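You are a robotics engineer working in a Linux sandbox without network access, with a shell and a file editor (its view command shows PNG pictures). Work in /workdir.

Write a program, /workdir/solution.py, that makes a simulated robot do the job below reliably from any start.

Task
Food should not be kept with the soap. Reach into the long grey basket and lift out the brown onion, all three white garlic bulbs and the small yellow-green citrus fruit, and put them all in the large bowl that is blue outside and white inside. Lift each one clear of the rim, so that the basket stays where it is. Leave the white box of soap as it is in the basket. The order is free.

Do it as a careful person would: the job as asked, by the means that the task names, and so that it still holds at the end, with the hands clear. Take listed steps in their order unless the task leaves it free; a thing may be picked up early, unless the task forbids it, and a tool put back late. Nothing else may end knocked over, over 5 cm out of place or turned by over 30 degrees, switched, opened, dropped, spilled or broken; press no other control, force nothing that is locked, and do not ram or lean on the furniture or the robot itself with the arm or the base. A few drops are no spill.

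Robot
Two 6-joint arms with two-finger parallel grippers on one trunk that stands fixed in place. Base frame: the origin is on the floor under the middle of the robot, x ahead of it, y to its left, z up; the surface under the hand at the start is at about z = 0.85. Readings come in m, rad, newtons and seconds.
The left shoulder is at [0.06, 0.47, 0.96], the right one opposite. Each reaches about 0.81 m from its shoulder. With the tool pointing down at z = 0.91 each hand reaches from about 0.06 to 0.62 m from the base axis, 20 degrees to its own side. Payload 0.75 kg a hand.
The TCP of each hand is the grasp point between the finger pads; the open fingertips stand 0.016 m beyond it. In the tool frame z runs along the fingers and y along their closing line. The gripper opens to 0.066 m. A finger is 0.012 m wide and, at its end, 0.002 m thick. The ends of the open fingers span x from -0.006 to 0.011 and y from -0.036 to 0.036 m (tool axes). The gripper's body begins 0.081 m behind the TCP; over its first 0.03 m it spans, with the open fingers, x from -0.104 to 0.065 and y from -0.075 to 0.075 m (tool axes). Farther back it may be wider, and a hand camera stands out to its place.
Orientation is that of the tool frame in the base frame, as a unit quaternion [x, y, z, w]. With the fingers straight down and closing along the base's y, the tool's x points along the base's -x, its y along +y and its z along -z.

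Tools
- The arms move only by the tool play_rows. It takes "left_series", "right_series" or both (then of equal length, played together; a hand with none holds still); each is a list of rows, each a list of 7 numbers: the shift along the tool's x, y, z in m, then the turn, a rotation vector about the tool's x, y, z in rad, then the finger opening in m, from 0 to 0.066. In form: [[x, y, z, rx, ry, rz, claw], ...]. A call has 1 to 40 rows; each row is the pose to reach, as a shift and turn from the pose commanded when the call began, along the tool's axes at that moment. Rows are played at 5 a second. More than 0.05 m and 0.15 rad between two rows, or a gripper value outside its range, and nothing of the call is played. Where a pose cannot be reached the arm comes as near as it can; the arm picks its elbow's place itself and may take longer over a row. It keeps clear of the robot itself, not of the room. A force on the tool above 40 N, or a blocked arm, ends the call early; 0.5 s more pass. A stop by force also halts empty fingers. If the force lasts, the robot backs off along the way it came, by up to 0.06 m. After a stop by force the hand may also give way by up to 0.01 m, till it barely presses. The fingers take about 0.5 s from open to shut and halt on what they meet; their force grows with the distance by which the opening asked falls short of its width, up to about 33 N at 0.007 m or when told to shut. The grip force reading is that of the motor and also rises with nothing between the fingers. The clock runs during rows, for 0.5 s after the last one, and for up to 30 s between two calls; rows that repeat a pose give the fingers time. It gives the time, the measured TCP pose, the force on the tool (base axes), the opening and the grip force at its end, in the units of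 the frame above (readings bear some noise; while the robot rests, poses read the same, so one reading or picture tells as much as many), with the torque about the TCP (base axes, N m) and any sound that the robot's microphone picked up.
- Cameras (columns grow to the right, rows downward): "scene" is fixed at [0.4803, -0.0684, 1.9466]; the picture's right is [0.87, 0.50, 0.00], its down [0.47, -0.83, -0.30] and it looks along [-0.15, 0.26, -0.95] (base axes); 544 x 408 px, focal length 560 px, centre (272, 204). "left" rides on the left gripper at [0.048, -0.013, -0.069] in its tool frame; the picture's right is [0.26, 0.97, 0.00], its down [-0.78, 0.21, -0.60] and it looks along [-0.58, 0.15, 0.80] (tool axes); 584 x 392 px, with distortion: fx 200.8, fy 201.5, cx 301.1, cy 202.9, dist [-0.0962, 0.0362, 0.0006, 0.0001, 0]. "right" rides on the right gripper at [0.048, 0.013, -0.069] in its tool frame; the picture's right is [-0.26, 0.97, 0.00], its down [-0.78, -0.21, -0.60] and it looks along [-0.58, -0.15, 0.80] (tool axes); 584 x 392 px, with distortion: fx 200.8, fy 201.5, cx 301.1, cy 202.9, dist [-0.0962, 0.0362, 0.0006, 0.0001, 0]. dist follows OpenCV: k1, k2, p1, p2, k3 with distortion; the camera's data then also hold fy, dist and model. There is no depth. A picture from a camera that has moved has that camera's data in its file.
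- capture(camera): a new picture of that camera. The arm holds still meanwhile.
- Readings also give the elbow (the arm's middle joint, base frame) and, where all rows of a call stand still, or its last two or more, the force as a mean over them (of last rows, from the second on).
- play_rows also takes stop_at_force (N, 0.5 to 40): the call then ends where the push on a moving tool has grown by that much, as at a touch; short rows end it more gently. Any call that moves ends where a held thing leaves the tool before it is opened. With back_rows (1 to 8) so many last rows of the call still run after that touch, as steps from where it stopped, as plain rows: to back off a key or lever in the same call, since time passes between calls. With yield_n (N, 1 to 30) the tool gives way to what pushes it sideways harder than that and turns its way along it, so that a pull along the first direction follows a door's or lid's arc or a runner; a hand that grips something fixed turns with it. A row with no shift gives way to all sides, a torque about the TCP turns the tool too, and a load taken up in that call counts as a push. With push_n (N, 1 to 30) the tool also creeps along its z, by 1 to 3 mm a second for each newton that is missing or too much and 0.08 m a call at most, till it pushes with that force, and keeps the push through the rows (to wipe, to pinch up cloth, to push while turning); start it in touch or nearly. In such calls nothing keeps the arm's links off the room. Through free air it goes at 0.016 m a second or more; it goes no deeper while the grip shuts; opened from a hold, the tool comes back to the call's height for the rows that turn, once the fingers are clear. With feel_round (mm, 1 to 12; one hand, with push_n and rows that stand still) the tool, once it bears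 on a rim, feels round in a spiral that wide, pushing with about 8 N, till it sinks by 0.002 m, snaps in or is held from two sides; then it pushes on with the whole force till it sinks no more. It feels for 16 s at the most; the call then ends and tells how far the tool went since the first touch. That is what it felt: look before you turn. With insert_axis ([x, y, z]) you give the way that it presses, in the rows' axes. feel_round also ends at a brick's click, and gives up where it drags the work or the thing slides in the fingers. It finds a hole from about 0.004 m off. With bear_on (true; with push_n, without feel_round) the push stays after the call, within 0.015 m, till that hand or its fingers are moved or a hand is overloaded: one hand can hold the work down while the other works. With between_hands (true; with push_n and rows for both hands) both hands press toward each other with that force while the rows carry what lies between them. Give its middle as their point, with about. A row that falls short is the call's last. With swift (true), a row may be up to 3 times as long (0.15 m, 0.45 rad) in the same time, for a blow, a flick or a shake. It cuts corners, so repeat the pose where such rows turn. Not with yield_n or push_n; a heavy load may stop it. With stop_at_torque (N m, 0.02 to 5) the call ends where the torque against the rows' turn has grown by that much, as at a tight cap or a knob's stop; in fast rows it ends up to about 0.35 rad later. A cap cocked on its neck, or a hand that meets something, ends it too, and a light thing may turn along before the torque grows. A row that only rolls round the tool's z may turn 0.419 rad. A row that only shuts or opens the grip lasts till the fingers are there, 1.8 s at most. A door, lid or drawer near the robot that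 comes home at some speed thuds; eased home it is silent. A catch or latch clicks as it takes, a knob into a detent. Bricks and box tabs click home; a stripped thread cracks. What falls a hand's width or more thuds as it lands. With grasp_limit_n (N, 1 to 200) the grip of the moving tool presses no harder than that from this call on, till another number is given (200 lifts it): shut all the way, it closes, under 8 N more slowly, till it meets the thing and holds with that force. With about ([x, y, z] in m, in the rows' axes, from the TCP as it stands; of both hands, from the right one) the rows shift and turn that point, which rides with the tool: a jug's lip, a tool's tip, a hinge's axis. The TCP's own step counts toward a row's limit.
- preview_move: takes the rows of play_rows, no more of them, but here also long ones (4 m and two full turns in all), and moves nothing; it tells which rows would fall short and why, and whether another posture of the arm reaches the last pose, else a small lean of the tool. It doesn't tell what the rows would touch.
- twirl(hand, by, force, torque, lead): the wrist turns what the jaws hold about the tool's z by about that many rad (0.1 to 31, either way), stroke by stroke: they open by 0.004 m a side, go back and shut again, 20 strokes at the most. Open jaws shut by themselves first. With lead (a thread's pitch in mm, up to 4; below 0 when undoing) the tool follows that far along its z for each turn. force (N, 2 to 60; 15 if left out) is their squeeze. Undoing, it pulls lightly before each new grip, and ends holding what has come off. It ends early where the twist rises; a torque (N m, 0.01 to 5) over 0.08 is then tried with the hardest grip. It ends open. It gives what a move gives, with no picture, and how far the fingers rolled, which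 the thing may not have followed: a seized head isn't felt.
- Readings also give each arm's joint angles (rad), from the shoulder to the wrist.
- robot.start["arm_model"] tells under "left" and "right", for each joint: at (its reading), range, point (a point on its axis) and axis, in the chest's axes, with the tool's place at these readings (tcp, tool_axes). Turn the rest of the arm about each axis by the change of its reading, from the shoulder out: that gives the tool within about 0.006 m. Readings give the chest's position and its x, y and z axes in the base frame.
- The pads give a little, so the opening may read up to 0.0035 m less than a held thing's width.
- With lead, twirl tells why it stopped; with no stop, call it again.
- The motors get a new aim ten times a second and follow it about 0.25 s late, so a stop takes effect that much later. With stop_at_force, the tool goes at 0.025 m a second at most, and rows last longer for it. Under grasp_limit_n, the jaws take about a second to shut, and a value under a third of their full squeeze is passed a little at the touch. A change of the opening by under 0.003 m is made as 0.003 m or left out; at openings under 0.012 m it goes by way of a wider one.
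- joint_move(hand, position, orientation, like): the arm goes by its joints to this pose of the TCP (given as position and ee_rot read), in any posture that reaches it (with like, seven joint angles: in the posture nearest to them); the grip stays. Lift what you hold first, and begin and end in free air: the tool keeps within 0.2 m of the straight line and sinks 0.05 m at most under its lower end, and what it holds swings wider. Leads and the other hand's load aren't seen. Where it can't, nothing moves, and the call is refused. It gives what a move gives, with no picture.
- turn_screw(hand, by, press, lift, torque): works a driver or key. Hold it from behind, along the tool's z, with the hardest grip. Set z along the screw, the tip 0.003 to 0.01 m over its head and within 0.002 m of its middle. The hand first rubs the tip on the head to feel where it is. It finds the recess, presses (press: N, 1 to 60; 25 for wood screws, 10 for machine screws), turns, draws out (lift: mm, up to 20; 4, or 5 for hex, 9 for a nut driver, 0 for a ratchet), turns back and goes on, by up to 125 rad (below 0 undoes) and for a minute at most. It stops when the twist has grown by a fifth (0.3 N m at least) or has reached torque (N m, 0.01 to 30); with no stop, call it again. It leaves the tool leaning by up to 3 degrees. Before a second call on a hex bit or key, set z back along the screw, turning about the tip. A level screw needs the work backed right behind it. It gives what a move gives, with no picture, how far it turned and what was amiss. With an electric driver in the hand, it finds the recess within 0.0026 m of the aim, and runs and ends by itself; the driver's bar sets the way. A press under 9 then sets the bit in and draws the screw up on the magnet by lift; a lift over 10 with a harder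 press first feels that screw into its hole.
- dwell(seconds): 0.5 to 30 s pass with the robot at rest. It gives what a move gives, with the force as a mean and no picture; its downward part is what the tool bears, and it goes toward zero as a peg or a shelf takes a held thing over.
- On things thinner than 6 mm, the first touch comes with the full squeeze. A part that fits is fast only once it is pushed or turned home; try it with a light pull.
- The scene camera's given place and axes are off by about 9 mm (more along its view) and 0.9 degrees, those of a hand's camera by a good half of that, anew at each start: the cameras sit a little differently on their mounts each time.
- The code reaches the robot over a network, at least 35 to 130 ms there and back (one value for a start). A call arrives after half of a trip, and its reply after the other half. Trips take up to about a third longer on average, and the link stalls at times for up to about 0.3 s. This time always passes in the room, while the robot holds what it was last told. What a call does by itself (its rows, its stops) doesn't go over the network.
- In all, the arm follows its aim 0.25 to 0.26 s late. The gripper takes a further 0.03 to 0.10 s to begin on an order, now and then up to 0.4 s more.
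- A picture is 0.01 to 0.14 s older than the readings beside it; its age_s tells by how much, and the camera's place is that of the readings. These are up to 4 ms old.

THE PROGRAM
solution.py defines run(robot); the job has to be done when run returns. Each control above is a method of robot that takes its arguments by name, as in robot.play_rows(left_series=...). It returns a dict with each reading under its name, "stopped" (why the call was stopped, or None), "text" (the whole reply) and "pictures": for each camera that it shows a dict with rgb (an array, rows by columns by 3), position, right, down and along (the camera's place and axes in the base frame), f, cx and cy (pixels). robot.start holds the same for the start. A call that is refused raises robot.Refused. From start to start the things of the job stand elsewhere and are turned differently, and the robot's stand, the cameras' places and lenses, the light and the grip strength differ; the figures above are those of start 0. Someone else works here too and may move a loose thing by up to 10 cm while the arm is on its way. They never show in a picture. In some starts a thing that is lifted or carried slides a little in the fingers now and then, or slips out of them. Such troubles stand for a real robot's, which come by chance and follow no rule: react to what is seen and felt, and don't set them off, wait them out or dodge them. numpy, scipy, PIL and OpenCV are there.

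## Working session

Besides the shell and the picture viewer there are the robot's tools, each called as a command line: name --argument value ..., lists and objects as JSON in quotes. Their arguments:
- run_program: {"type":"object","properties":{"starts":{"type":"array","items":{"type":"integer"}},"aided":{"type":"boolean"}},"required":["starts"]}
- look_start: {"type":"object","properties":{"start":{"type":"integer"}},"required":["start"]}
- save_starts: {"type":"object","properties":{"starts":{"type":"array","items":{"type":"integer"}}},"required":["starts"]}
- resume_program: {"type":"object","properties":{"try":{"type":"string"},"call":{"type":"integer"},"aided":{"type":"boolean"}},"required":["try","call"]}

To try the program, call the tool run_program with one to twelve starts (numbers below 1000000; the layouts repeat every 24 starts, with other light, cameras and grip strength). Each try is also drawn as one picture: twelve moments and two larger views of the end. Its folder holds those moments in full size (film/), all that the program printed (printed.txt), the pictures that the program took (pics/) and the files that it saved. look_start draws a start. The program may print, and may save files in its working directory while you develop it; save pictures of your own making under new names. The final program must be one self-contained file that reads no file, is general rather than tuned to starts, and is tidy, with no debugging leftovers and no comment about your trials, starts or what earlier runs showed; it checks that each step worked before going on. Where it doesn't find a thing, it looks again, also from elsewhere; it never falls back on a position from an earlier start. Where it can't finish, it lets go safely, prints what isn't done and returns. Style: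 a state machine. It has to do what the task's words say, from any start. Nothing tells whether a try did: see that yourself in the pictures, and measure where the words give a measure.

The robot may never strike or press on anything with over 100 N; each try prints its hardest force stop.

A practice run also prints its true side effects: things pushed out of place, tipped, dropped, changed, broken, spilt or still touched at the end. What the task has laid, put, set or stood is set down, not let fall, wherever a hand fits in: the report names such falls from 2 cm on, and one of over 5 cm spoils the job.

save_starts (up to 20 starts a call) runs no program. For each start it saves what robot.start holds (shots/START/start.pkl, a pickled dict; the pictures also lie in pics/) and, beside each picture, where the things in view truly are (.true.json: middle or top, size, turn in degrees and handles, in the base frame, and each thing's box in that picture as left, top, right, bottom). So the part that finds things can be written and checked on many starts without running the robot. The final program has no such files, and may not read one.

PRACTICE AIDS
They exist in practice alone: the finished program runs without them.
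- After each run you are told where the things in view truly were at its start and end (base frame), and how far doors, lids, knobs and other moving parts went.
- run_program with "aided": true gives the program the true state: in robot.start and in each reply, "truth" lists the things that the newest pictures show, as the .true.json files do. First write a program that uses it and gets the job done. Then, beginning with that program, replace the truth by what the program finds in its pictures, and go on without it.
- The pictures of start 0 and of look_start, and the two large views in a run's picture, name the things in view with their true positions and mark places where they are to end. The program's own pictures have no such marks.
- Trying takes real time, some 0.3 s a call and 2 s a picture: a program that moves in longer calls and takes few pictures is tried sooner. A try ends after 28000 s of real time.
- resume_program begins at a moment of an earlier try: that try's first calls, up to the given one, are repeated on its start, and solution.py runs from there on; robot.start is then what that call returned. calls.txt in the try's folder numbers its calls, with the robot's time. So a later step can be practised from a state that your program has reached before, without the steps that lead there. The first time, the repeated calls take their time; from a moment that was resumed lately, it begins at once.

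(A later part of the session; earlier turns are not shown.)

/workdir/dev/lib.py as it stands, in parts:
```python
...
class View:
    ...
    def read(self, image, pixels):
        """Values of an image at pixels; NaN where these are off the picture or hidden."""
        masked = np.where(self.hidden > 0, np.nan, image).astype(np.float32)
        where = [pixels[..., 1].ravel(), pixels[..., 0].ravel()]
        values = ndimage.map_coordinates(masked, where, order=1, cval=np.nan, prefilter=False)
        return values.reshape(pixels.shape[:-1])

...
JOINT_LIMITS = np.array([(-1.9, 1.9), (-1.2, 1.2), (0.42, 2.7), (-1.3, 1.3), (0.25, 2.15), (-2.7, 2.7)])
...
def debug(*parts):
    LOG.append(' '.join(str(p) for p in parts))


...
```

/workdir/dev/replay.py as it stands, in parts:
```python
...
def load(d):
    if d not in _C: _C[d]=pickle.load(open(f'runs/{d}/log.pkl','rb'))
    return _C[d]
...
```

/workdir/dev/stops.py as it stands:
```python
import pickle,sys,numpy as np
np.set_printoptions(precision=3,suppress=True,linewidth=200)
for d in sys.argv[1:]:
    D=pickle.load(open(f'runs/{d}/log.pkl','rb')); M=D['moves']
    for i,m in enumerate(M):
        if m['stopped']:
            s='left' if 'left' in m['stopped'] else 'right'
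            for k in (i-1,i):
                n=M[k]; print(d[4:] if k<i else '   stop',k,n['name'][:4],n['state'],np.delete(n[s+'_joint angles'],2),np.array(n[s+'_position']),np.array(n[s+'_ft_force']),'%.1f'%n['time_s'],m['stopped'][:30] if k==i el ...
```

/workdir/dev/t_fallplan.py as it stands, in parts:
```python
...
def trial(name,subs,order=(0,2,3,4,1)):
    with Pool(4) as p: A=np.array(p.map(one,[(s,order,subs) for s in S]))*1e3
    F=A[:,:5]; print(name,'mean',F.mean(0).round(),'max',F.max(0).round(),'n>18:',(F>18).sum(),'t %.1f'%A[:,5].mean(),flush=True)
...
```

run_program --starts '[126,131,132,134,135,142]'

```text
start 126: the program ran to its end; ended at 178 s after 153 calls; force stops 0; side effects: none; picture: runs/021_start126/film.png
truly, at the start (base frame, m): onion middle [0.4, 0.053, 0.88], turned -93.0 degrees; serving bowl top [0.655, 0.036, 0.858], turned -117.0 degrees; garlic bulb middle [0.373, 0.28, 0.869], turned 1.0 degrees; garlic bulb middle [0.365, 0.209, 0.87], turned -92.0 degrees; garlic bulb middle [0.424, 0.238, 0.871], turned -40.0 degrees; calamansi middle [0.416, 0.12, 0.867], turned -90.0 degrees; grey basket middle [0.394, 0.15, 0.885], turned -90.0 degrees; laundry soap box middle [0.359, 0.11, 0.884], turned -90.0 degrees
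truly, at the end (base frame, m): onion middle [0.686, 0.064, 0.888], turned -129.0 degrees; serving bowl top [0.655, 0.036, 0.858], turned -118.0 degrees; garlic bulb middle [0.65, 0.076, 0.873], turned 77.0 degrees; garlic bulb middle [0.697, 0.024, 0.875], turned -105.0 degrees; garlic bulb middle [0.656, 0.023, 0.877], turned -37.0 degrees; calamansi middle [0.677, -0.003, 0.871], turned -108.0 degrees; grey basket middle [0.394, 0.15, 0.885], turned -90.0 degrees; laundry soap box middle [0.358, 0.111, 0.884], turned -91.0 degrees
Done: the onion, the three garlic bulbs and the citrus fruit are in the bowl.

start 131: the program ran to its end; ended at 181 s after 155 calls; force stops 0; side effects: none; picture: runs/021_start131/film.png
truly, at the start (base frame, m): onion middle [0.476, 0.003, 0.88], turned -93.0 degrees; serving bowl top [0.713, 0.117, 0.858], turned -98.0 degrees; garlic bulb middle [0.449, 0.23, 0.869], turned 1.0 degrees; garlic bulb middle [0.441, 0.159, 0.87], turned -92.0 degrees; garlic bulb middle [0.5, 0.188, 0.871], turned -40.0 degrees; calamansi middle [0.492, 0.07, 0.867], turned -90.0 degrees; grey basket middle [0.47, 0.1, 0.885], turned -90.0 degrees; laundry soap box middle [0.435, 0.06, 0.884], turned -90.0 degrees
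truly, at the end (base frame, m): onion middle [0.737, 0.144, 0.887], turned -103.0 degrees; serving bowl top [0.713, 0.117, 0.858], turned -98.0 degrees; garlic bulb middle [0.694, 0.147, 0.873], turned 46.0 degrees; garlic bulb middle [0.759, 0.107, 0.877], turned -110.0 degrees; garlic bulb middle [0.708, 0.092, 0.877], turned -67.0 degrees; calamansi middle [0.739, 0.08, 0.871], turned -29.0 degrees; grey basket middle [0.471, 0.099, 0.885], turned -90.0 degrees
truly, parts that move: food waste caddy lid turns from 0 (shut) to 108 (open) degrees: -0 at the start, -0 to -0 on the way, -0 at the end; food waste caddy handle turns from -94 (shut) to 94 (open) degrees: -94 at the start, -94 to -94 on the way, -94 at the end; right pan cupboard door turns from 0 (shut) to 90 (open) degrees: 0 at the start, 0 to 0 on the way, 0 at the end; left pan cupboard door turns from 0 (shut) to 90 (open) degrees: 0 at the start, 0 to 0 on the way, 0 at the end
Done: the onion, the three garlic bulbs and the citrus fruit are in the bowl.

start 132: the program ran to its end; ended at 194 s after 159 calls; force stops 5, the hardest at 40 N; side effects: garlic bulb was let fall 3 cm into its place; garlic bulb was let fall 3 cm into its place; picture: runs/021_start132/film.png
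truly, at the start (base frame, m): onion middle [0.407, 0.053, 0.88], turned -93.0 degrees; serving bowl top [0.665, 0.038, 0.858], turned -101.0 degrees; garlic bulb middle [0.38, 0.28, 0.869], turned 1.0 degrees; garlic bulb middle [0.372, 0.209, 0.87], turned -92.0 degrees; garlic bulb middle [0.431, 0.238, 0.871], turned -40.0 degrees; calamansi middle [0.423, 0.12, 0.867], turned -90.0 degrees; grey basket middle [0.401, 0.15, 0.885], turned -90.0 degrees; laundry soap box middle [0.366, 0.11, 0.884], turned -90.0 degrees
truly, at the end (base frame, m): onion middle [0.678, -0.017, 0.897], turned -109.0 degrees; serving bowl top [0.665, 0.038, 0.858], turned -101.0 degrees; garlic bulb middle [0.71, 0.054, 0.876], turned 104.0 degrees; garlic bulb middle [0.702, 0.016, 0.874], turned -113.0 degrees; garlic bulb middle [0.672, 0.041, 0.877], turned -38.0 degrees; calamansi middle [0.644, -0.003, 0.873], turned -7.0 degrees; grey basket middle [0.401, 0.149, 0.885], turned -90.0 degrees; laundry soap box middle [0.364, 0.11, 0.884], turned -92.0 degrees
set_down: row 1 steps farther than a row can; nothing moved
Done: the onion, the three garlic bulbs and the citrus fruit are in the bowl.

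start 134: the program ran to its end; ended at 193 s after 152 calls; force stops 0; side effects: none; picture: runs/021_start134/film.png
truly, at the start (base frame, m): onion middle [0.436, 0.012, 0.88], turned -93.0 degrees; serving bowl top [0.679, 0.061, 0.858], turned 18.0 degrees; garlic bulb middle [0.409, 0.239, 0.869], turned 1.0 degrees; garlic bulb middle [0.401, 0.168, 0.87], turned -92.0 degrees; garlic bulb middle [0.46, 0.197, 0.871], turned -40.0 degrees; calamansi middle [0.452, 0.079, 0.867], turned -90.0 degrees; grey basket middle [0.43, 0.109, 0.885], turned -90.0 degrees; laundry soap box middle [0.395, 0.069, 0.884], turned -90.0 degrees
truly, at the end (base frame, m): onion middle [0.641, 0.091, 0.882], turned 36.0 degrees; serving bowl top [0.679, 0.061, 0.858], turned 18.0 degrees; garlic bulb middle [0.675, 0.012, 0.875], turned -166.0 degrees; garlic bulb middle [0.712, 0.033, 0.875], turned -117.0 degrees; garlic bulb middle [0.719, 0.079, 0.878], turned -76.0 degrees; calamansi middle [0.687, 0.09, 0.871], turned -130.0 degrees; grey basket middle [0.43, 0.109, 0.885], turned -90.0 degrees
truly, parts that move: right pan cupboard door turns from 0 (shut) to 90 (open) degrees: 0 at the start, 0 to 0 on the way, 0 at the end; left pan cupboard door turns from 0 (shut) to 90 (open) degrees: 0 at the start, 0 to 0 on the way, 0 at the end
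Done: the onion, the three garlic bulbs and the citrus fruit are in the bowl.

start 135: the program ran to its end; ended at 192 s after 166 calls; force stops 5, the hardest at 40 N; side effects: none; picture: runs/021_start135/film.png
truly, at the start (base frame, m): onion middle [0.484, 0.003, 0.88], turned -93.0 degrees; serving bowl top [0.719, 0.167, 0.858], turned -91.0 degrees; garlic bulb middle [0.457, 0.23, 0.869], turned 1.0 degrees; garlic bulb middle [0.449, 0.159, 0.87], turned -92.0 degrees; garlic bulb middle [0.508, 0.188, 0.871], turned -40.0 degrees; calamansi middle [0.5, 0.07, 0.867], turned -90.0 degrees; grey basket middle [0.478, 0.1, 0.885], turned -90.0 degrees; laundry soap box middle [0.443, 0.06, 0.884], turned -90.0 degrees
truly, at the end (base frame, m): onion middle [0.695, 0.207, 0.883], turned -110.0 degrees; serving bowl top [0.719, 0.167, 0.858], turned -91.0 degrees; garlic bulb middle [0.725, 0.167, 0.873], turned 86.0 degrees; garlic bulb middle [0.731, 0.129, 0.874], turned -89.0 degrees; garlic bulb middle [0.759, 0.187, 0.878], turned -69.0 degrees; calamansi middle [0.76, 0.151, 0.871], turned -93.0 degrees; grey basket middle [0.478, 0.1, 0.885], turned -90.0 degrees
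truly, parts that move: food waste caddy lid turns from 0 (shut) to 108 (open) degrees: -0 at the start, -0 to -0 on the way, -0 at the end; food waste caddy handle turns from -94 (shut) to 94 (open) degrees: -94 at the start, -94 to -94 on the way, -94 at the end; right pan cupboard door turns from 0 (shut) to 90 (open) degrees: 0 at the start, 0 to 0 on the way, 0 at the end; left pan cupboard door turns from 0 (shut) to 90 (open) degrees: 0 at the start, 0 to 0 on the way, 0 at the end
calibrate: stopped (left hand): the force on the tool passed its limit at 40 N (the readings are from after the stop); the commanded pose is now the measured one
Done: the onion, the three garlic bulbs and the citrus fruit are in the bowl.

start 142: the program ran to its end; ended at 200 s after 161 calls; force stops 0; side effects: none; picture: runs/021_start142/film.png
truly, at the start (base frame, m): onion middle [0.336, -0.158, 0.88], turned -93.0 degrees; serving bowl top [0.623, 0.005, 0.858], turned 15.0 degrees; garlic bulb middle [0.309, 0.069, 0.869], turned 1.0 degrees; garlic bulb middle [0.301, -0.002, 0.87], turned -92.0 degrees; garlic bulb middle [0.36, 0.027, 0.871], turned -40.0 degrees; calamansi middle [0.352, -0.092, 0.867], turned -90.0 degrees; grey basket middle [0.33, -0.061, 0.885], turned -90.0 degrees; laundry soap box middle [0.295, -0.101, 0.884], turned -90.0 degrees; serving bowl middle [0.623, 0.005, 0.9], turned 15.0 degrees
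truly, at the end (base frame, m): onion middle [0.608, 0.033, 0.885], turned 172.0 degrees; serving bowl top [0.623, 0.005, 0.858], turned 15.0 degrees; garlic bulb middle [0.632, -0.007, 0.874], turned 71.0 degrees; garlic bulb middle [0.633, -0.042, 0.876], turned -137.0 degrees; garlic bulb middle [0.669, 0.004, 0.878], turned -61.0 degrees; calamansi middle [0.647, 0.043, 0.871], turned -82.0 degrees; grey basket middle [0.33, -0.061, 0.885], turned -90.0 degrees; laundry soap box middle [0.295, -0.101, 0.884], turned -90.0 degrees
truly, parts that move: right pan cupboard door turns from 0 (shut) to 90 (open) degrees: 0 at the start, 0 to 0 on the way, 0 at the end
Done: the onion, the three garlic bulbs and the citrus fruit are in the bowl.
```

```bash
cd /workdir && python3 dev/brief.py 021; grep -h again runs/021*/debug.txt
```

```text
021_start126 
  Lc cal.87 a.87/14 a.90/2 m0,1,6 m-1,0,1 m-0,1,-1 w28 a.88/2 c3 f11 t51 at-1,1,-6,27 
  Lg a.88/3 m-0,-1,0 m1,-2,-0 m2,-0,0 w39 a.84/3 c3 f12 t49 at1,1,0,38 
  Lg a.85/2 m1,3,2 m-0,2,0 m-1,0,1 w40 a.88/3 c3 f17 t48 at0,-1,2,40 
  Lg a.89/7 m2,-0,-5 m0,-1,2 m-2,1,-2 w41 a.88/7 c3 f23 t51 at-2,0,-7,41 
  Lo a.97/2 m1,-0,0 m0,-1,2 w56 a.87/2 c3 f18 t51 at-2,2,-1,56 FINISH
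021_start131 
  Lc cal.88 a.83/24 a.81/15 m2,2,2 m1,-0,4 m1,-2,-3 w27 a.95/2 c4 f11 t55 at-2,1,-8,27 
  Lg a.81/3 m0,1,-1 m-0,0,2 m2,-0,-2 w39 a.94/4 c3 f15 t52 at-1,2,-12,38 
  Lg a.68/3 m-0,2,-6 m1,1,-3 m2,1,10 m-2,-2,1 w40 a.95/4 c3 f20 t51 at-3,1,-17,40 
  Lg a.84/6 m1,-5,-13 m-0,-0,0 m1,-0,-1 w41 a.94/6 c3 f22 t50 at-4,0,-8,41 
  Lo a.89/4 m1,-1,-1 m0,-2,-2 w55 a.95/3 c3 f15 t52 at-2,0,-14,55 FINISH
021_start132 
  Lc cal.94 a.89/14 a.89/4 m1,1,1 m1,0,1 m-0,-0,0 w27 a.85/2 c3 f13 t53 INSIST at1,-2,37,27 TROUBLE(row 1 steps farther than a row can; noth) INSIST INSIST 
  Lg a.88/5 m-1,-0,0 m2,0,0 m-0,-0,1 w40 a.85/5 c4 f9 t54 INSIST at3,0,19,40 
  Lg a.85/5 m2,3,-0 m0,0,1 m1,-1,2 w40 a.87/5 c3 f12 t48 at-0,-1,-2,40 
  Lg a.83/9 m2,-1,-8 m2,0,-4 m1,-0,-4 w40 a.88/9 c3 f24 t52 at-0,-0,1,40 
  Lo a.99/2 m2,-2,-11 m0,-1,-1 w54 a.91/2 c7 f26 t56 at-2,-1,-1,54 INSIST FINISH
021_start134 
  Lc cal.90 a.94/7 a.83/2 m-1,1,-0 m-1,0,-1 m0,-1,0 w27 a.89/2 c3 f14 t55 at-1,1,-6,27 
  Lg a.86/4 m1,1,-1 m1,-1,0 m1,-1,1 w39 a.90/4 c4 f17 t56 at-2,0,-0,39 
  Lg a.80/2 m1,2,0 m0,0,0 m-1,0,3 w41 a.84/2 c3 f17 t56 at0,1,-3,41 
  Lg a.87/6 m-1,2,-12 m1,0,1 m1,0,2 w40 a.94/6 c3 f20 t53 at1,-0,-1,40 
  Lo a.93/8 m0,-2,1 m1,-1,1 w55 REFUSED a.98/8 c7 f24 t50 at-1,-0,-5,55 FINISH
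021_start135 
  Lc cal.87 TROUBLE(stopped force on tool passed its limit) <CALIBRATE> 
  Lc a.94/4 a.85/6 m2,3,1 m0,-1,0 m-3,-4,-2 m2,-0,2 w27 INSIST INSIST a.90/4 c9 f1 t49 at1,-1,-2,27 
  Lg a.84/3 m-1,-1,-2 m-1,-0,-0 m-0,0,0 w40 a.92/3 c5 f6 t46 at-1,2,-2,40 
  Lg a.78/2 m-0,-0,1 m0,0,-1 m-1,-0,2 w41 a.91/3 c3 f6 t49 at0,1,1,41 
  Lg a.83/3 m3,-2,-11 m0,-1,0 m-1,-0,0 w41 a.92/4 c2 f11 t40 at-2,1,3,41 INSIST 
  Lo a.90/5 m-3,-3,-12 m0,2,4 w54 INSIST a.97/5 c3 f20 t46 at1,-1,7,54 FINISH
021_start142 
  Rc cal.96 a.98/14 a.93/6 m-1,-2,2 m0,1,3 m-0,-0,-0 w28 a.96/6 c3 f12 t53 at-0,0,-2,28 
  Lg cal.88 a.96/12 a.83/4 m-1,2,0 m0,0,0 m3,0,-0 w40 a.84/3 c6 f1 t52 at-1,0,-3,38 
  Lg a.82/3 m1,0,-16 m-0,-1,-11 m-1,2,3 w40 a.86/4 c5 f9 t52 at0,0,-4,40 
  Lg a.81/8 m3,-2,-14 m1,-1,1 m-1,-0,2 w41 a.86/6 c3 f2 t42 at1,2,-0,40 
  Ro a.97/8 m2,0,-2 m0,0,5 w56 a.85/8 c3 f16 t50 at-1,-1,-4,56 FINISH
  again [0.1, -1.2, 4.3]
  again [0.7, 0.1, 31.3]
  again [4.0, -0.5, 32.1]
  again [-1.5, -0.1, 6.8]
```

```bash
cd /workdir && cat > dev/seq.py <<'E'
import sys,pickle,numpy as np
D=pickle.load(open(f'runs/{sys.argv[1]}/log.pkl','rb')); np.set_printoptions(suppress=True,linewidth=200)
M=D['moves']; side=sys.argv[3] if len(sys.argv)>3 else 'left'
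for i in eval(sys.argv[2]):
    m=M[i]; print(i,m['name'][:4],m['state'][:8],(np.delete(m[side+'_joint angles'],2)*[-1,1,1,-1,1,-1]).round(3),np.round(m[side+'_position'],3),np.round(m[side+'_ft_force']),m[side+'_grip_width'],round(m['time_s'],1),'STOP' if m['stopped'] else '')
E
python3 dev/stops.py 021_start132 021_start135 | cut -c1-120; python3 dev/seq.py 021_start132 "range(14,48)"
```

```text
start132 16 join set_down [0.63  1.005 0.435 0.11  0.534 0.265] [0.673 0.01  1.032] [-23.   16.5  -2.5] 35.4 
   stop 17 play set_down [0.63  1.112 0.389 0.11  0.583 0.264] [0.674 0.007 0.962] [ 21.  -15.3  -0.7] 38.5 stopped in r
start132 20 play set_down [0.632 1.11  0.449 0.117 0.555 0.265] [0.671 0.007 0.942] [-21.9  15.6  -0.1] 43.2 
   stop 21 play withdraw [0.632 1.112 0.469 0.115 0.553 0.267] [0.669 0.009 0.93 ] [-26.2  18.7  -0.4] 44.5 stopped in r
start132 21 play withdraw [0.632 1.112 0.469 0.115 0.553 0.267] [0.669 0.009 0.93 ] [-26.2  18.7  -0.4] 44.5 
   stop 22 play withdraw [0.632 1.089 0.496 0.126 0.539 0.258] [0.668 0.009 0.937] [-26.1  18.6  -0.7] 45.7 stopped in r
start132 36 play set_down [0.614 1.122 0.463 0.171 0.531 0.099] [0.677 0.014 0.931] [-19.   12.8   0.3] 76.7 
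   stop 37 play set_down [0.614 1.14  0.461 0.171 0.531 0.098] [0.677 0.015 0.918] [ 17.9 -12.4  -0.2] 78.3 stopped in r
start132 87 play set_down [0.66  1.107 0.522 0.066 0.48  0.007] [ 0.661 -0.005  0.922] [ 20.1 -16.1  -0.7] 187.4 
   stop 88 play withdraw [ 0.66   0.967  0.522  0.079  0.454 -0.009] [ 0.661 -0.005  1.034] [-21.8  15.8  -4.1] 189.5 st
start135 4 join calibrate [ 0.44   0.763  0.642 -0.002  1.295  0.002] [0.632 0.202 1.004] [-29.2  13.7  -9. ] 10.8 
   stop 5 join calibrate [0.44  0.752 0.705 0.003 1.178 0.002] [0.642 0.196 0.998] [19.1 -9.8  7.3] 13.3 stopped (left h
start135 19 play lift [0.71  0.852 0.621 0.059 1.499 0.599] [0.505 0.072 0.946] [-27.1  23.8  -7.8] 38.8 
   stop 20 play lift [0.71  0.798 0.691 0.058 1.442 0.597] [0.505 0.072 0.957] [-19.9  17.2  -4.3] 39.9 stopped in row 3
start135 20 play lift [0.71  0.798 0.691 0.058 1.442 0.597] [0.505 0.072 0.957] [-19.9  17.2  -4.3] 39.9 
   stop 21 play lift [0.709 0.766 0.696 0.061 1.426 0.593] [0.507 0.071 0.974] [-24.9  21.6  -8.8] 41.0 stopped in row 3
start135 75 play set_down [ 0.421  1.084  0.49   0.059  0.871 -0.045] [0.715 0.168 0.894] [-20.7   9.5  -3.4] 150.4 
   stop 76 play withdraw [ 0.421  0.983  0.464  0.058  0.859 -0.045] [0.722 0.165 0.981] [-3.6  0.9  2.2] 152.2 stopped 
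start135 85 play lift [0.794 0.852 0.677 0.143 1.293 0.031] [0.48  0.003 0.938] [ -8.7   7.7 -10. ] 172.3 
   stop 86 play lift [0.794 0.826 0.73  0.148 1.244 0.016] [0.48  0.002 0.939] [-24.5  24.2  -7.2] 173.6 stopped in row 
14 play lift [-0.78   0.494  1.    -0.005  1.583 -0.71 ] [0.42  0.113 1.02 ] [-15.  16.  -8.] 0.027 31.0 
15 join carry [-0.641  0.759  0.62   0.009  1.166 -0.01 ] [0.587 0.079 1.029] [-24.  16.  -8.] 0.027 32.4 
16 join set_down [-0.63   1.005  0.435 -0.11   0.534 -0.265] [0.673 0.01  1.032] [-23.  16.  -2.] 0.027 35.4 
17 play set_down [-0.63   1.112  0.389 -0.11   0.583 -0.264] [0.674 0.007 0.962] [ 21. -15.  -1.] 0.027 38.5 STOP
18 play set_down [-0.63   1.107  0.456 -0.12   0.51  -0.248] [0.675 0.007 0.949] [ 26. -18.  -2.] 0.027 39.7 
19 play set_down [-0.63   1.107  0.468 -0.117  0.548 -0.255] [0.67  0.009 0.936] [-26.  19.   0.] 0.027 41.6 
20 play set_down [-0.632  1.11   0.449 -0.117  0.555 -0.265] [0.671 0.008 0.942] [-22.  16.  -0.] 0.027 43.2 
21 play withdraw [-0.632  1.112  0.469 -0.115  0.553 -0.267] [0.669 0.009 0.93 ] [-26.  19.  -0.] 0.039 44.5 STOP
22 play withdraw [-0.632  1.089  0.496 -0.126  0.539 -0.258] [0.668 0.009 0.937] [-26.  19.  -1.] 0.039 45.7 STOP
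23 play withdraw [-0.632  0.972  0.456 -0.122  0.531 -0.26 ] [0.668 0.009 1.048] [-0.  0. -6.] 0.039 48.1 
24 join withdraw [-0.265 -0.529  1.787  0.005  1.681 -0.014] [0.278 0.412 1.146] [ 9. -3.  7.] 0.039 50.5 
25 join hover [-0.634  0.134  1.484 -0.087  1.461 -0.463] [0.381 0.212 1.037] [-11.   9.  -5.] 0.039 54.4 
26 play hover [-0.637  0.178  1.616 -0.087  1.281 -0.447] [0.386 0.208 0.979] [ 0. -0.  6.] 0.05 56.9 
27 play descend [-0.656  0.209  1.738 -0.103  1.138 -0.44 ] [0.375 0.204 0.932] [2. 0. 7.] 0.05 59.4 
28 play descend [-0.658  0.246  1.759 -0.103  1.084 -0.445] [0.376 0.202 0.912] [ 2. -0.  7.] 0.05 60.7 
29 play descend [-0.665  0.284  1.831 -0.108  0.967 -0.435] [0.372 0.203 0.877] [ 2. -1.  6.] 0.05 62.3 
30 play close [-0.665  0.286  1.831 -0.105  0.969 -0.438] [0.372 0.204 0.877] [ 4. -3.  1.] 0.0395 64.2 
31 play lift [-0.665  0.251  1.787 -0.098  1.072 -0.459] [0.37  0.205 0.902] [ 1.  0. -9.] 0.0395 65.6 
32 play lift [-0.665  0.182  1.723 -0.098  1.182 -0.459] [0.37  0.204 0.948] [  2.  -1. -10.] 0.0395 67.0 
33 play lift [-0.665  0.133  1.538 -0.091  1.414 -0.478] [0.371 0.204 1.022] [ 2.  0. -9.] 0.0395 68.8 
34 join carry [-0.641  0.756  0.661  0.005  1.145 -0.007] [0.586 0.079 1.016] [-23.  16.  -6.] 0.0395 70.6 
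35 join set_down [-0.614  1.019  0.424 -0.171  0.532 -0.086] [0.677 0.013 1.028] [-23.  14.  -2.] 0.0395 73.7 
36 play set_down [-0.614  1.122  0.463 -0.171  0.531 -0.099] [0.678 0.014 0.931] [-19.  13.   0.] 0.0395 76.7 
37 play set_down [-0.614  1.14   0.461 -0.171  0.531 -0.098] [0.677 0.015 0.918] [ 18. -12.  -0.] 0.0395 78.3 STOP
38 play set_down [-0.614  1.126  0.44  -0.155  0.534 -0.103] [0.679 0.014 0.937] [-24.  17.   4.] 0.0395 79.5 
39 play set_down [-0.614  1.134  0.459 -0.159  0.524 -0.099] [0.678 0.014 0.924] [-2.  1.  2.] 0.0395 81.2 
40 play set_down [-0.614  1.126  0.433 -0.154  0.525 -0.106] [0.68  0.013 0.942] [15. -9.  0.] 0.0515 82.8 
41 play withdraw [-0.614  0.995  0.387 -0.152  0.525 -0.103] [0.678 0.016 1.065] [-8.  5. -6.] 0.0515 84.9 
42 join withdraw [-0.26  -0.508  1.789  0.003  1.67  -0.01 ] [0.284 0.411 1.14 ] [10. -4.  6.] 0.0515 87.4 
43 join hover [-0.567  0.262  1.346  0.002  1.489 -0.524] [0.435 0.232 1.024] [-13.  10.  -4.] 0.0515 91.5 
44 play hover [-0.569  0.272  1.485  0.002  1.319 -0.527] [0.436 0.23  0.978] [2. 0. 7.] 0.0515 94.0 
45 play descend [-0.576  0.311  1.6    0.002  1.169 -0.543] [0.432 0.229 0.928] [2. 0. 6.] 0.0515 96.4 
46 play descend [-0.572  0.321  1.649  0.002  1.11  -0.541] [0.43  0.232 0.91 ] [ 2. -2.  7.] 0.0515 97.8 
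47 play descend [-0.569  0.379  1.695  0.002  1.014 -0.538] [0.43  0.233 0.873] [ 1. -2.  7.] 0.0515 99.5 
```

```bash
cd /workdir && python3 - <<'E'
import pickle
D=pickle.load(open('runs/021_start132/log.pkl','rb')); M=D['moves']
for i in (17,18,21,37,88): print(i,M[i]['text'][:700].replace('\n',' | '),'\n')
E
sed -n 28,48p runs/021_start132/calls.txt | cut -c1-260
```

```text
17 time_s: 38.5 | left_position: [0.6738, 0.0071, 0.9624] | left_ee_rot: [0.133, 0.852, -0.262, 0.433] | left_ft_force: [21.0, -15.3, -0.7] | left_moment: [0.26, 0.22, -0.02] | left_grip_width: 0.027 | left_grasp_force: 15.6 | left_joint angles: [0.63, 1.112, 0.0, 0.389, 0.11, 0.583, 0.264] | left_elbow: [0.299, 0.296, 1.0389] | right_position: [0.2763, -0.4208, 1.1327] | right_ee_rot: [-0.11, 0.992, 0.005, 0.061] | right_ft_force: [-0.6, 0.0, -3.5] | right_moment: [0.11, -0.3, 0.02] | right_grip_width: 0.066 | right_grasp_force: 0.0 | right_joint angles: [0.227, -0.501, 0.0, 1.805, -0.005, 1.717, 0.003] | right_elbow: [-0.0289, -0.4908, 1.2519] | left joints allow a turn about the tool's z of: [3.316, -2.793] | chest position: [ 

18 time_s: 39.7 | left_position: [0.6752, 0.0066, 0.9492] | left_ee_rot: [0.134, 0.849, -0.264, 0.439] | left_ft_force: [25.5, -18.3, -2.5] | left_moment: [0.01, -0.18, 0.02] | left_grip_width: 0.027 | left_grasp_force: 15.6 | left_joint angles: [0.63, 1.107, 0.0, 0.456, 0.12, 0.51, 0.248] | left_elbow: [0.2978, 0.2962, 1.041] | right_position: [0.2765, -0.421, 1.1327] | right_ee_rot: [-0.11, 0.992, 0.005, 0.061] | right_ft_force: [-0.3, 0.1, -3.0] | right_moment: [0.06, -0.27, -0.01] | right_grip_width: 0.066 | right_grasp_force: 0.1 | right_joint angles: [0.227, -0.501, 0.0, 1.803, -0.005, 1.717, 0.003] | right_elbow: [-0.0289, -0.4908, 1.2519] | left joints allow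 a turn about the tool's z of: [3.316, -2.793] | chest position:  

21 time_s: 44.5 | left_position: [0.6693, 0.0087, 0.9305] | left_ee_rot: [0.129, 0.865, -0.255, 0.412] | left_ft_force: [-26.2, 18.7, -0.4] | left_moment: [-0.25, -0.22, 0.04] | left_grip_width: 0.039 | left_grasp_force: 0.1 | left_joint angles: [0.632, 1.112, 0.0, 0.469, 0.115, 0.553, 0.267] | left_elbow: [0.2982, 0.295, 1.0401] | right_position: [0.2765, -0.421, 1.1328] | right_ee_rot: [-0.11, 0.992, 0.005, 0.06] | right_ft_force: [-0.6, -0.3, -1.4] | right_moment: [0.05, -0.18, 0.04] | right_grip_width: 0.066 | right_grasp_force: 0.1 | right_joint angles: [0.227, -0.501, 0.0, 1.803, -0.005, 1.717, 0.003] | right_elbow: [-0.0289, -0.4908, 1.2519] | left joints allow a turn about the tool's z of: [3.316, -2.793] | chest position 

37 time_s: 78.3 | left_position: [0.6772, 0.0147, 0.9179] | left_ee_rot: [0.18, 0.854, -0.237, 0.427] | left_ft_force: [17.9, -12.4, -0.2] | left_moment: [0.26, 0.25, -0.02] | left_grip_width: 0.0395 | left_grasp_force: 15.9 | left_joint angles: [0.614, 1.14, 0.0, 0.461, 0.171, 0.531, 0.098] | left_elbow: [0.3032, 0.2991, 1.031] | right_position: [0.2764, -0.421, 1.1329] | right_ee_rot: [-0.11, 0.992, 0.004, 0.06] | right_ft_force: [-0.3, -0.1, 0.4] | right_moment: [0.0, -0.01, 0.03] | right_grip_width: 0.066 | right_grasp_force: 0.1 | right_joint angles: [0.229, -0.499, 0.0, 1.803, -0.005, 1.719, 0.003] | right_elbow: [-0.0289, -0.4908, 1.2519] | left joints allow a turn about the tool's z of: [3.142, -2.967] | chest position: [ 

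88 time_s: 189.5 | left_position: [0.6608, -0.005, 1.0337] | left_ee_rot: [0.252, 0.786, -0.213, 0.524] | left_ft_force: [-21.8, 15.8, -4.1] | left_moment: [-0.17, -0.24, 0.0] | left_grip_width: 0.066 | left_grasp_force: 0.1 | left_joint angles: [0.66, 0.967, 0.0, 0.522, 0.079, 0.454, -0.009] | left_elbow: [0.282, 0.2979, 1.081] | right_position: [0.2765, -0.421, 1.1327] | right_ee_rot: [-0.11, 0.992, 0.004, 0.059] | right_ft_force: [0.1, -0.9, -0.2] | right_moment: [-0.02, 0.0, 0.03] | right_grip_width: 0.066 | right_grasp_force: 0.0 | right_joint angles: [0.229, -0.499, 0.0, 1.803, -0.005, 1.719, 0.005] | right_elbow: [-0.0289, -0.4908, 1.2519] | left joints allow a turn about the tool's z of: [2.967, -2.967] | chest position:  

28 31.0 s play_rows
29 32.4 s joint_move
30 33.5 s dwell
31 33.5 s capture
32 35.4 s joint_move
33 36.5 s dwell
34 36.7 s capture
35 38.5 s play_rows
36 39.7 s play_rows
37 41.6 s play_rows
38 43.2 s play_rows
39 43.3 s capture
40 44.5 s play_rows
41 45.7 s play_rows
42 48.1 s play_rows
43 50.5 s joint_move
44 51.6 s dwell
45 51.7 s capture
46 54.4 s joint_move
47 55.5 s dwell
48 56.9 s play_rows
```

```bash
cd /workdir && python3 - <<'E'
import pickle,numpy as np
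np.set_printoptions(suppress=True,linewidth=200)
for d in ('021_start131','021_start126'):
  D=pickle.load(open(f'runs/{d}/log.pkl','rb')); M=D['moves']; last=None
  for i,m in enumerate(M):
    if m['state']=='set_down':
        q=np.delete(m['left_joint angles'],2)*[-1,1,1,-1,1,-1]
        print(d[-3:],i,m['name'][:4],q.round(3) if m['name'][0]=='j' else (q-last).round(3),m['left_position'][2],np.round(m['left_ft_force'])); last=q
E
```

```text
131 16 join [-0.518  1.018  0.429  0.051  0.536 -0.188] 1.0244 [-23.  13.  -2.]
131 17 play [ 0.001  0.109  0.016 -0.006  0.01   0.001] 0.9306 [-27.  17.  -1.]
131 18 play [ 0.     0.03   0.037  0.    -0.021  0.   ] 0.8947 [ 9. -5.  4.]
131 19 play [ 0.     0.002  0.008  0.007 -0.005 -0.005] 0.8893 [ 24. -14.  -0.]
131 32 join [-0.501  1.019  0.419  0.056  0.59   0.127] 1.0178 [-23.  13.  -2.]
131 33 play [ 0.     0.112  0.003  0.002  0.012 -0.005] 0.9293 [10. -6.  3.]
131 34 play [ 0.002  0.026  0.046 -0.007 -0.023  0.005] 0.8919 [ 18. -10.  -1.]
131 35 play [ 0.    -0.002  0.007  0.    -0.003  0.002] 0.8907 [-6.  3. -3.]
131 50 join [-0.538  1.012  0.407  0.08   0.644 -0.4  ] 1.0192 [-7.  6.  1.]
131 51 play [-0.001  0.056  0.061  0.006 -0.024 -0.007] 0.9535 [ 4. -3.  5.]
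131 52 play [-0.002  0.084 -0.007  0.001  0.014 -0.005] 0.8911 [-12.   8.   4.]
131 53 play [ 0.    -0.002  0.007  0.002 -0.011 -0.007] 0.8905 [ 18. -10.  -2.]
131 66 join [-0.55   0.977  0.449  0.429  0.71  -0.354] 1.0265 [-22.  16.  -2.]
131 67 play [-0.007  0.096  0.026  0.03   0.014 -0.016] 0.9419 [ 5. -2.  6.]
131 68 play [ 0.     0.035  0.022 -0.005 -0.001 -0.002] 0.9058 [-28.  17.   0.]
131 69 play [ 0.     0.006  0.006 -0.004  0.001 -0.002] 0.8995 [ 25. -17.   2.]
131 81 join [-0.538  1.009  0.414  0.419  0.675 -0.099] 1.0241 [-21.  15.  -1.]
131 82 play [ 0.     0.105  0.001  0.01  -0.003 -0.004] 0.9459 [ 8. -6.  2.]
131 83 play [ 0.     0.024  0.068  0.014 -0.024 -0.016] 0.8993 [-6.  5. -4.]
131 84 play [ 0.     0.002 -0.008  0.006  0.003 -0.003] 0.9026 [-3.  3. -2.]
126 16 join [-0.639  1.019  0.414 -0.077  0.62  -0.213] 1.0164 [-22.  15.  -2.]
126 17 play [ 0.005  0.124  0.022 -0.01   0.008  0.009] 0.9088 [ 7. -7.  3.]
126 18 play [-0.005  0.019  0.013  0.008 -0.012 -0.011] 0.8907 [ 3. -2.  4.]
126 19 play [ 0.002  0.002  0.022 -0.005 -0.005  0.004] 0.8807 [-11.   8.   0.]
126 20 play [ 0.    -0.002  0.004 -0.003 -0.004  0.003] 0.88 [ 24. -18.   1.]
126 33 join [-0.632  0.979  0.44   0.072  0.654  0.026] 1.027 [-12.   8.   1.]
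126 34 play [ 0.002  0.129  0.021  0.003  0.027 -0.016] 0.916 [-5.  4.  3.]
126 35 play [ 0.     0.03  -0.011 -0.012  0.01   0.02 ] 0.8961 [-20.  15.   0.]
126 36 play [ 0.     0.    -0.031  0.     0.019  0.005] 0.9079 [-21.  15.  -1.]
126 49 join [-0.654  0.986  0.429  0.019  0.691 -0.316] 1.0203 [-21.  17.  -2.]
126 50 play [ 0.001  0.115  0.025 -0.014  0.018  0.004] 0.9204 [-24.  18.  -1.]
126 51 play [ 0.     0.04  -0.026  0.004  0.008  0.   ] 0.9001 [-24.  19.  -1.]
126 52 play [0.    0.002 0.001 0.    0.006 0.001] 0.8977 [-14.  11.  -3.]
126 65 join [-0.66   1.007  0.401  0.387  0.723 -0.133] 1.0219 [-16.  14.  -0.]
126 66 play [-0.001  0.077  0.053  0.028 -0.004 -0.026] 0.9425 [-9.  9.  1.]
126 67 play [ 0.001  0.04   0.035 -0.015 -0.024  0.016] 0.8996 [-24.  19.   1.]
126 68 play [ 0.002  0.    -0.007  0.     0.01   0.005] 0.9007 [-9.  9.  0.]
126 80 join [-0.627  0.988  0.429  0.257  0.654  0.089] 1.0292 [-22.  17.  -3.]
126 81 play [ 0.002  0.098  0.037  0.008  0.009 -0.007] 0.9374 [-22.  17.   0.]
126 82 play [-0.002  0.024  0.026  0.004 -0.002 -0.002] 0.9066 [ 4. -3.  5.]
126 83 play [ 0.     0.     0.016  0.003 -0.012 -0.005] 0.9012 [ 20. -16.   1.]
```

```bash
cd /workdir && cat > /tmp/x.py <<'E'
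for lim in (.42,.48,.53,.58):
    lib.JOINT_LIMITS[2,0]=lim; trial('elbow %.2f'%lim,[])
E
python3 dev/t_fallplan.py /tmp/x.py
python3 - <<'E'
import pickle,numpy as np,glob,re
R=[]
for d in sorted(glob.glob('runs/01[5-9]*')+glob.glob('runs/02*')):
    D=pickle.load(open(f'{d}/log.pkl','rb')); log=open(f'{d}/debug.txt').read().split('\n')
    for i,l in enumerate(D['looks']):
        if l['state']=='set_down' and l['arm']:
            at=log[log.index('  [look %d]'%i)+1]; R.append((l['arm']['joints'][2],float(at.split(']')[0].split(',')[-1])))
R=np.array(R)
for a,b in ((.3,.47),(.47,.52),(.52,.58),(.58,.7),(.7,2)):
    z=R[(R[:,0]>=a)&(R[:,0]<b),1]; print(a,b,len(z),'mean %.1f sd %.1f min %.0f max %.0f'%(z.mean(),z.std(),z.min(),z.max()))
E
```

```text
elbow 0.42 mean [ 4.  7. 10. 13. 16.] max [14. 18. 19. 26. 27.] n>18: 12 t 3.2
elbow 0.48 mean [ 5.  7. 11. 13. 17.] max [15. 20. 22. 26. 27.] n>18: 16 t 3.0
elbow 0.53 mean [ 6.  8. 12. 14. 17.] max [18. 21. 26. 27. 28.] n>18: 19 t 3.0
elbow 0.58 mean [ 8.  9. 13. 16. 19.] max [22. 24. 27. 26. 28.] n>18: 29 t 2.9
0.3 0.47 25 mean -0.3 sd 10.0 min -17 max 37
0.47 0.52 33 mean -2.1 sd 4.3 min -14 max 10
0.52 0.58 21 mean -2.8 sd 4.2 min -12 max 4
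0.58 0.7 22 mean -1.8 sd 4.1 min -12 max 8
0.7 2 30 mean -0.1 sd 1.4 min -3 max 3
```

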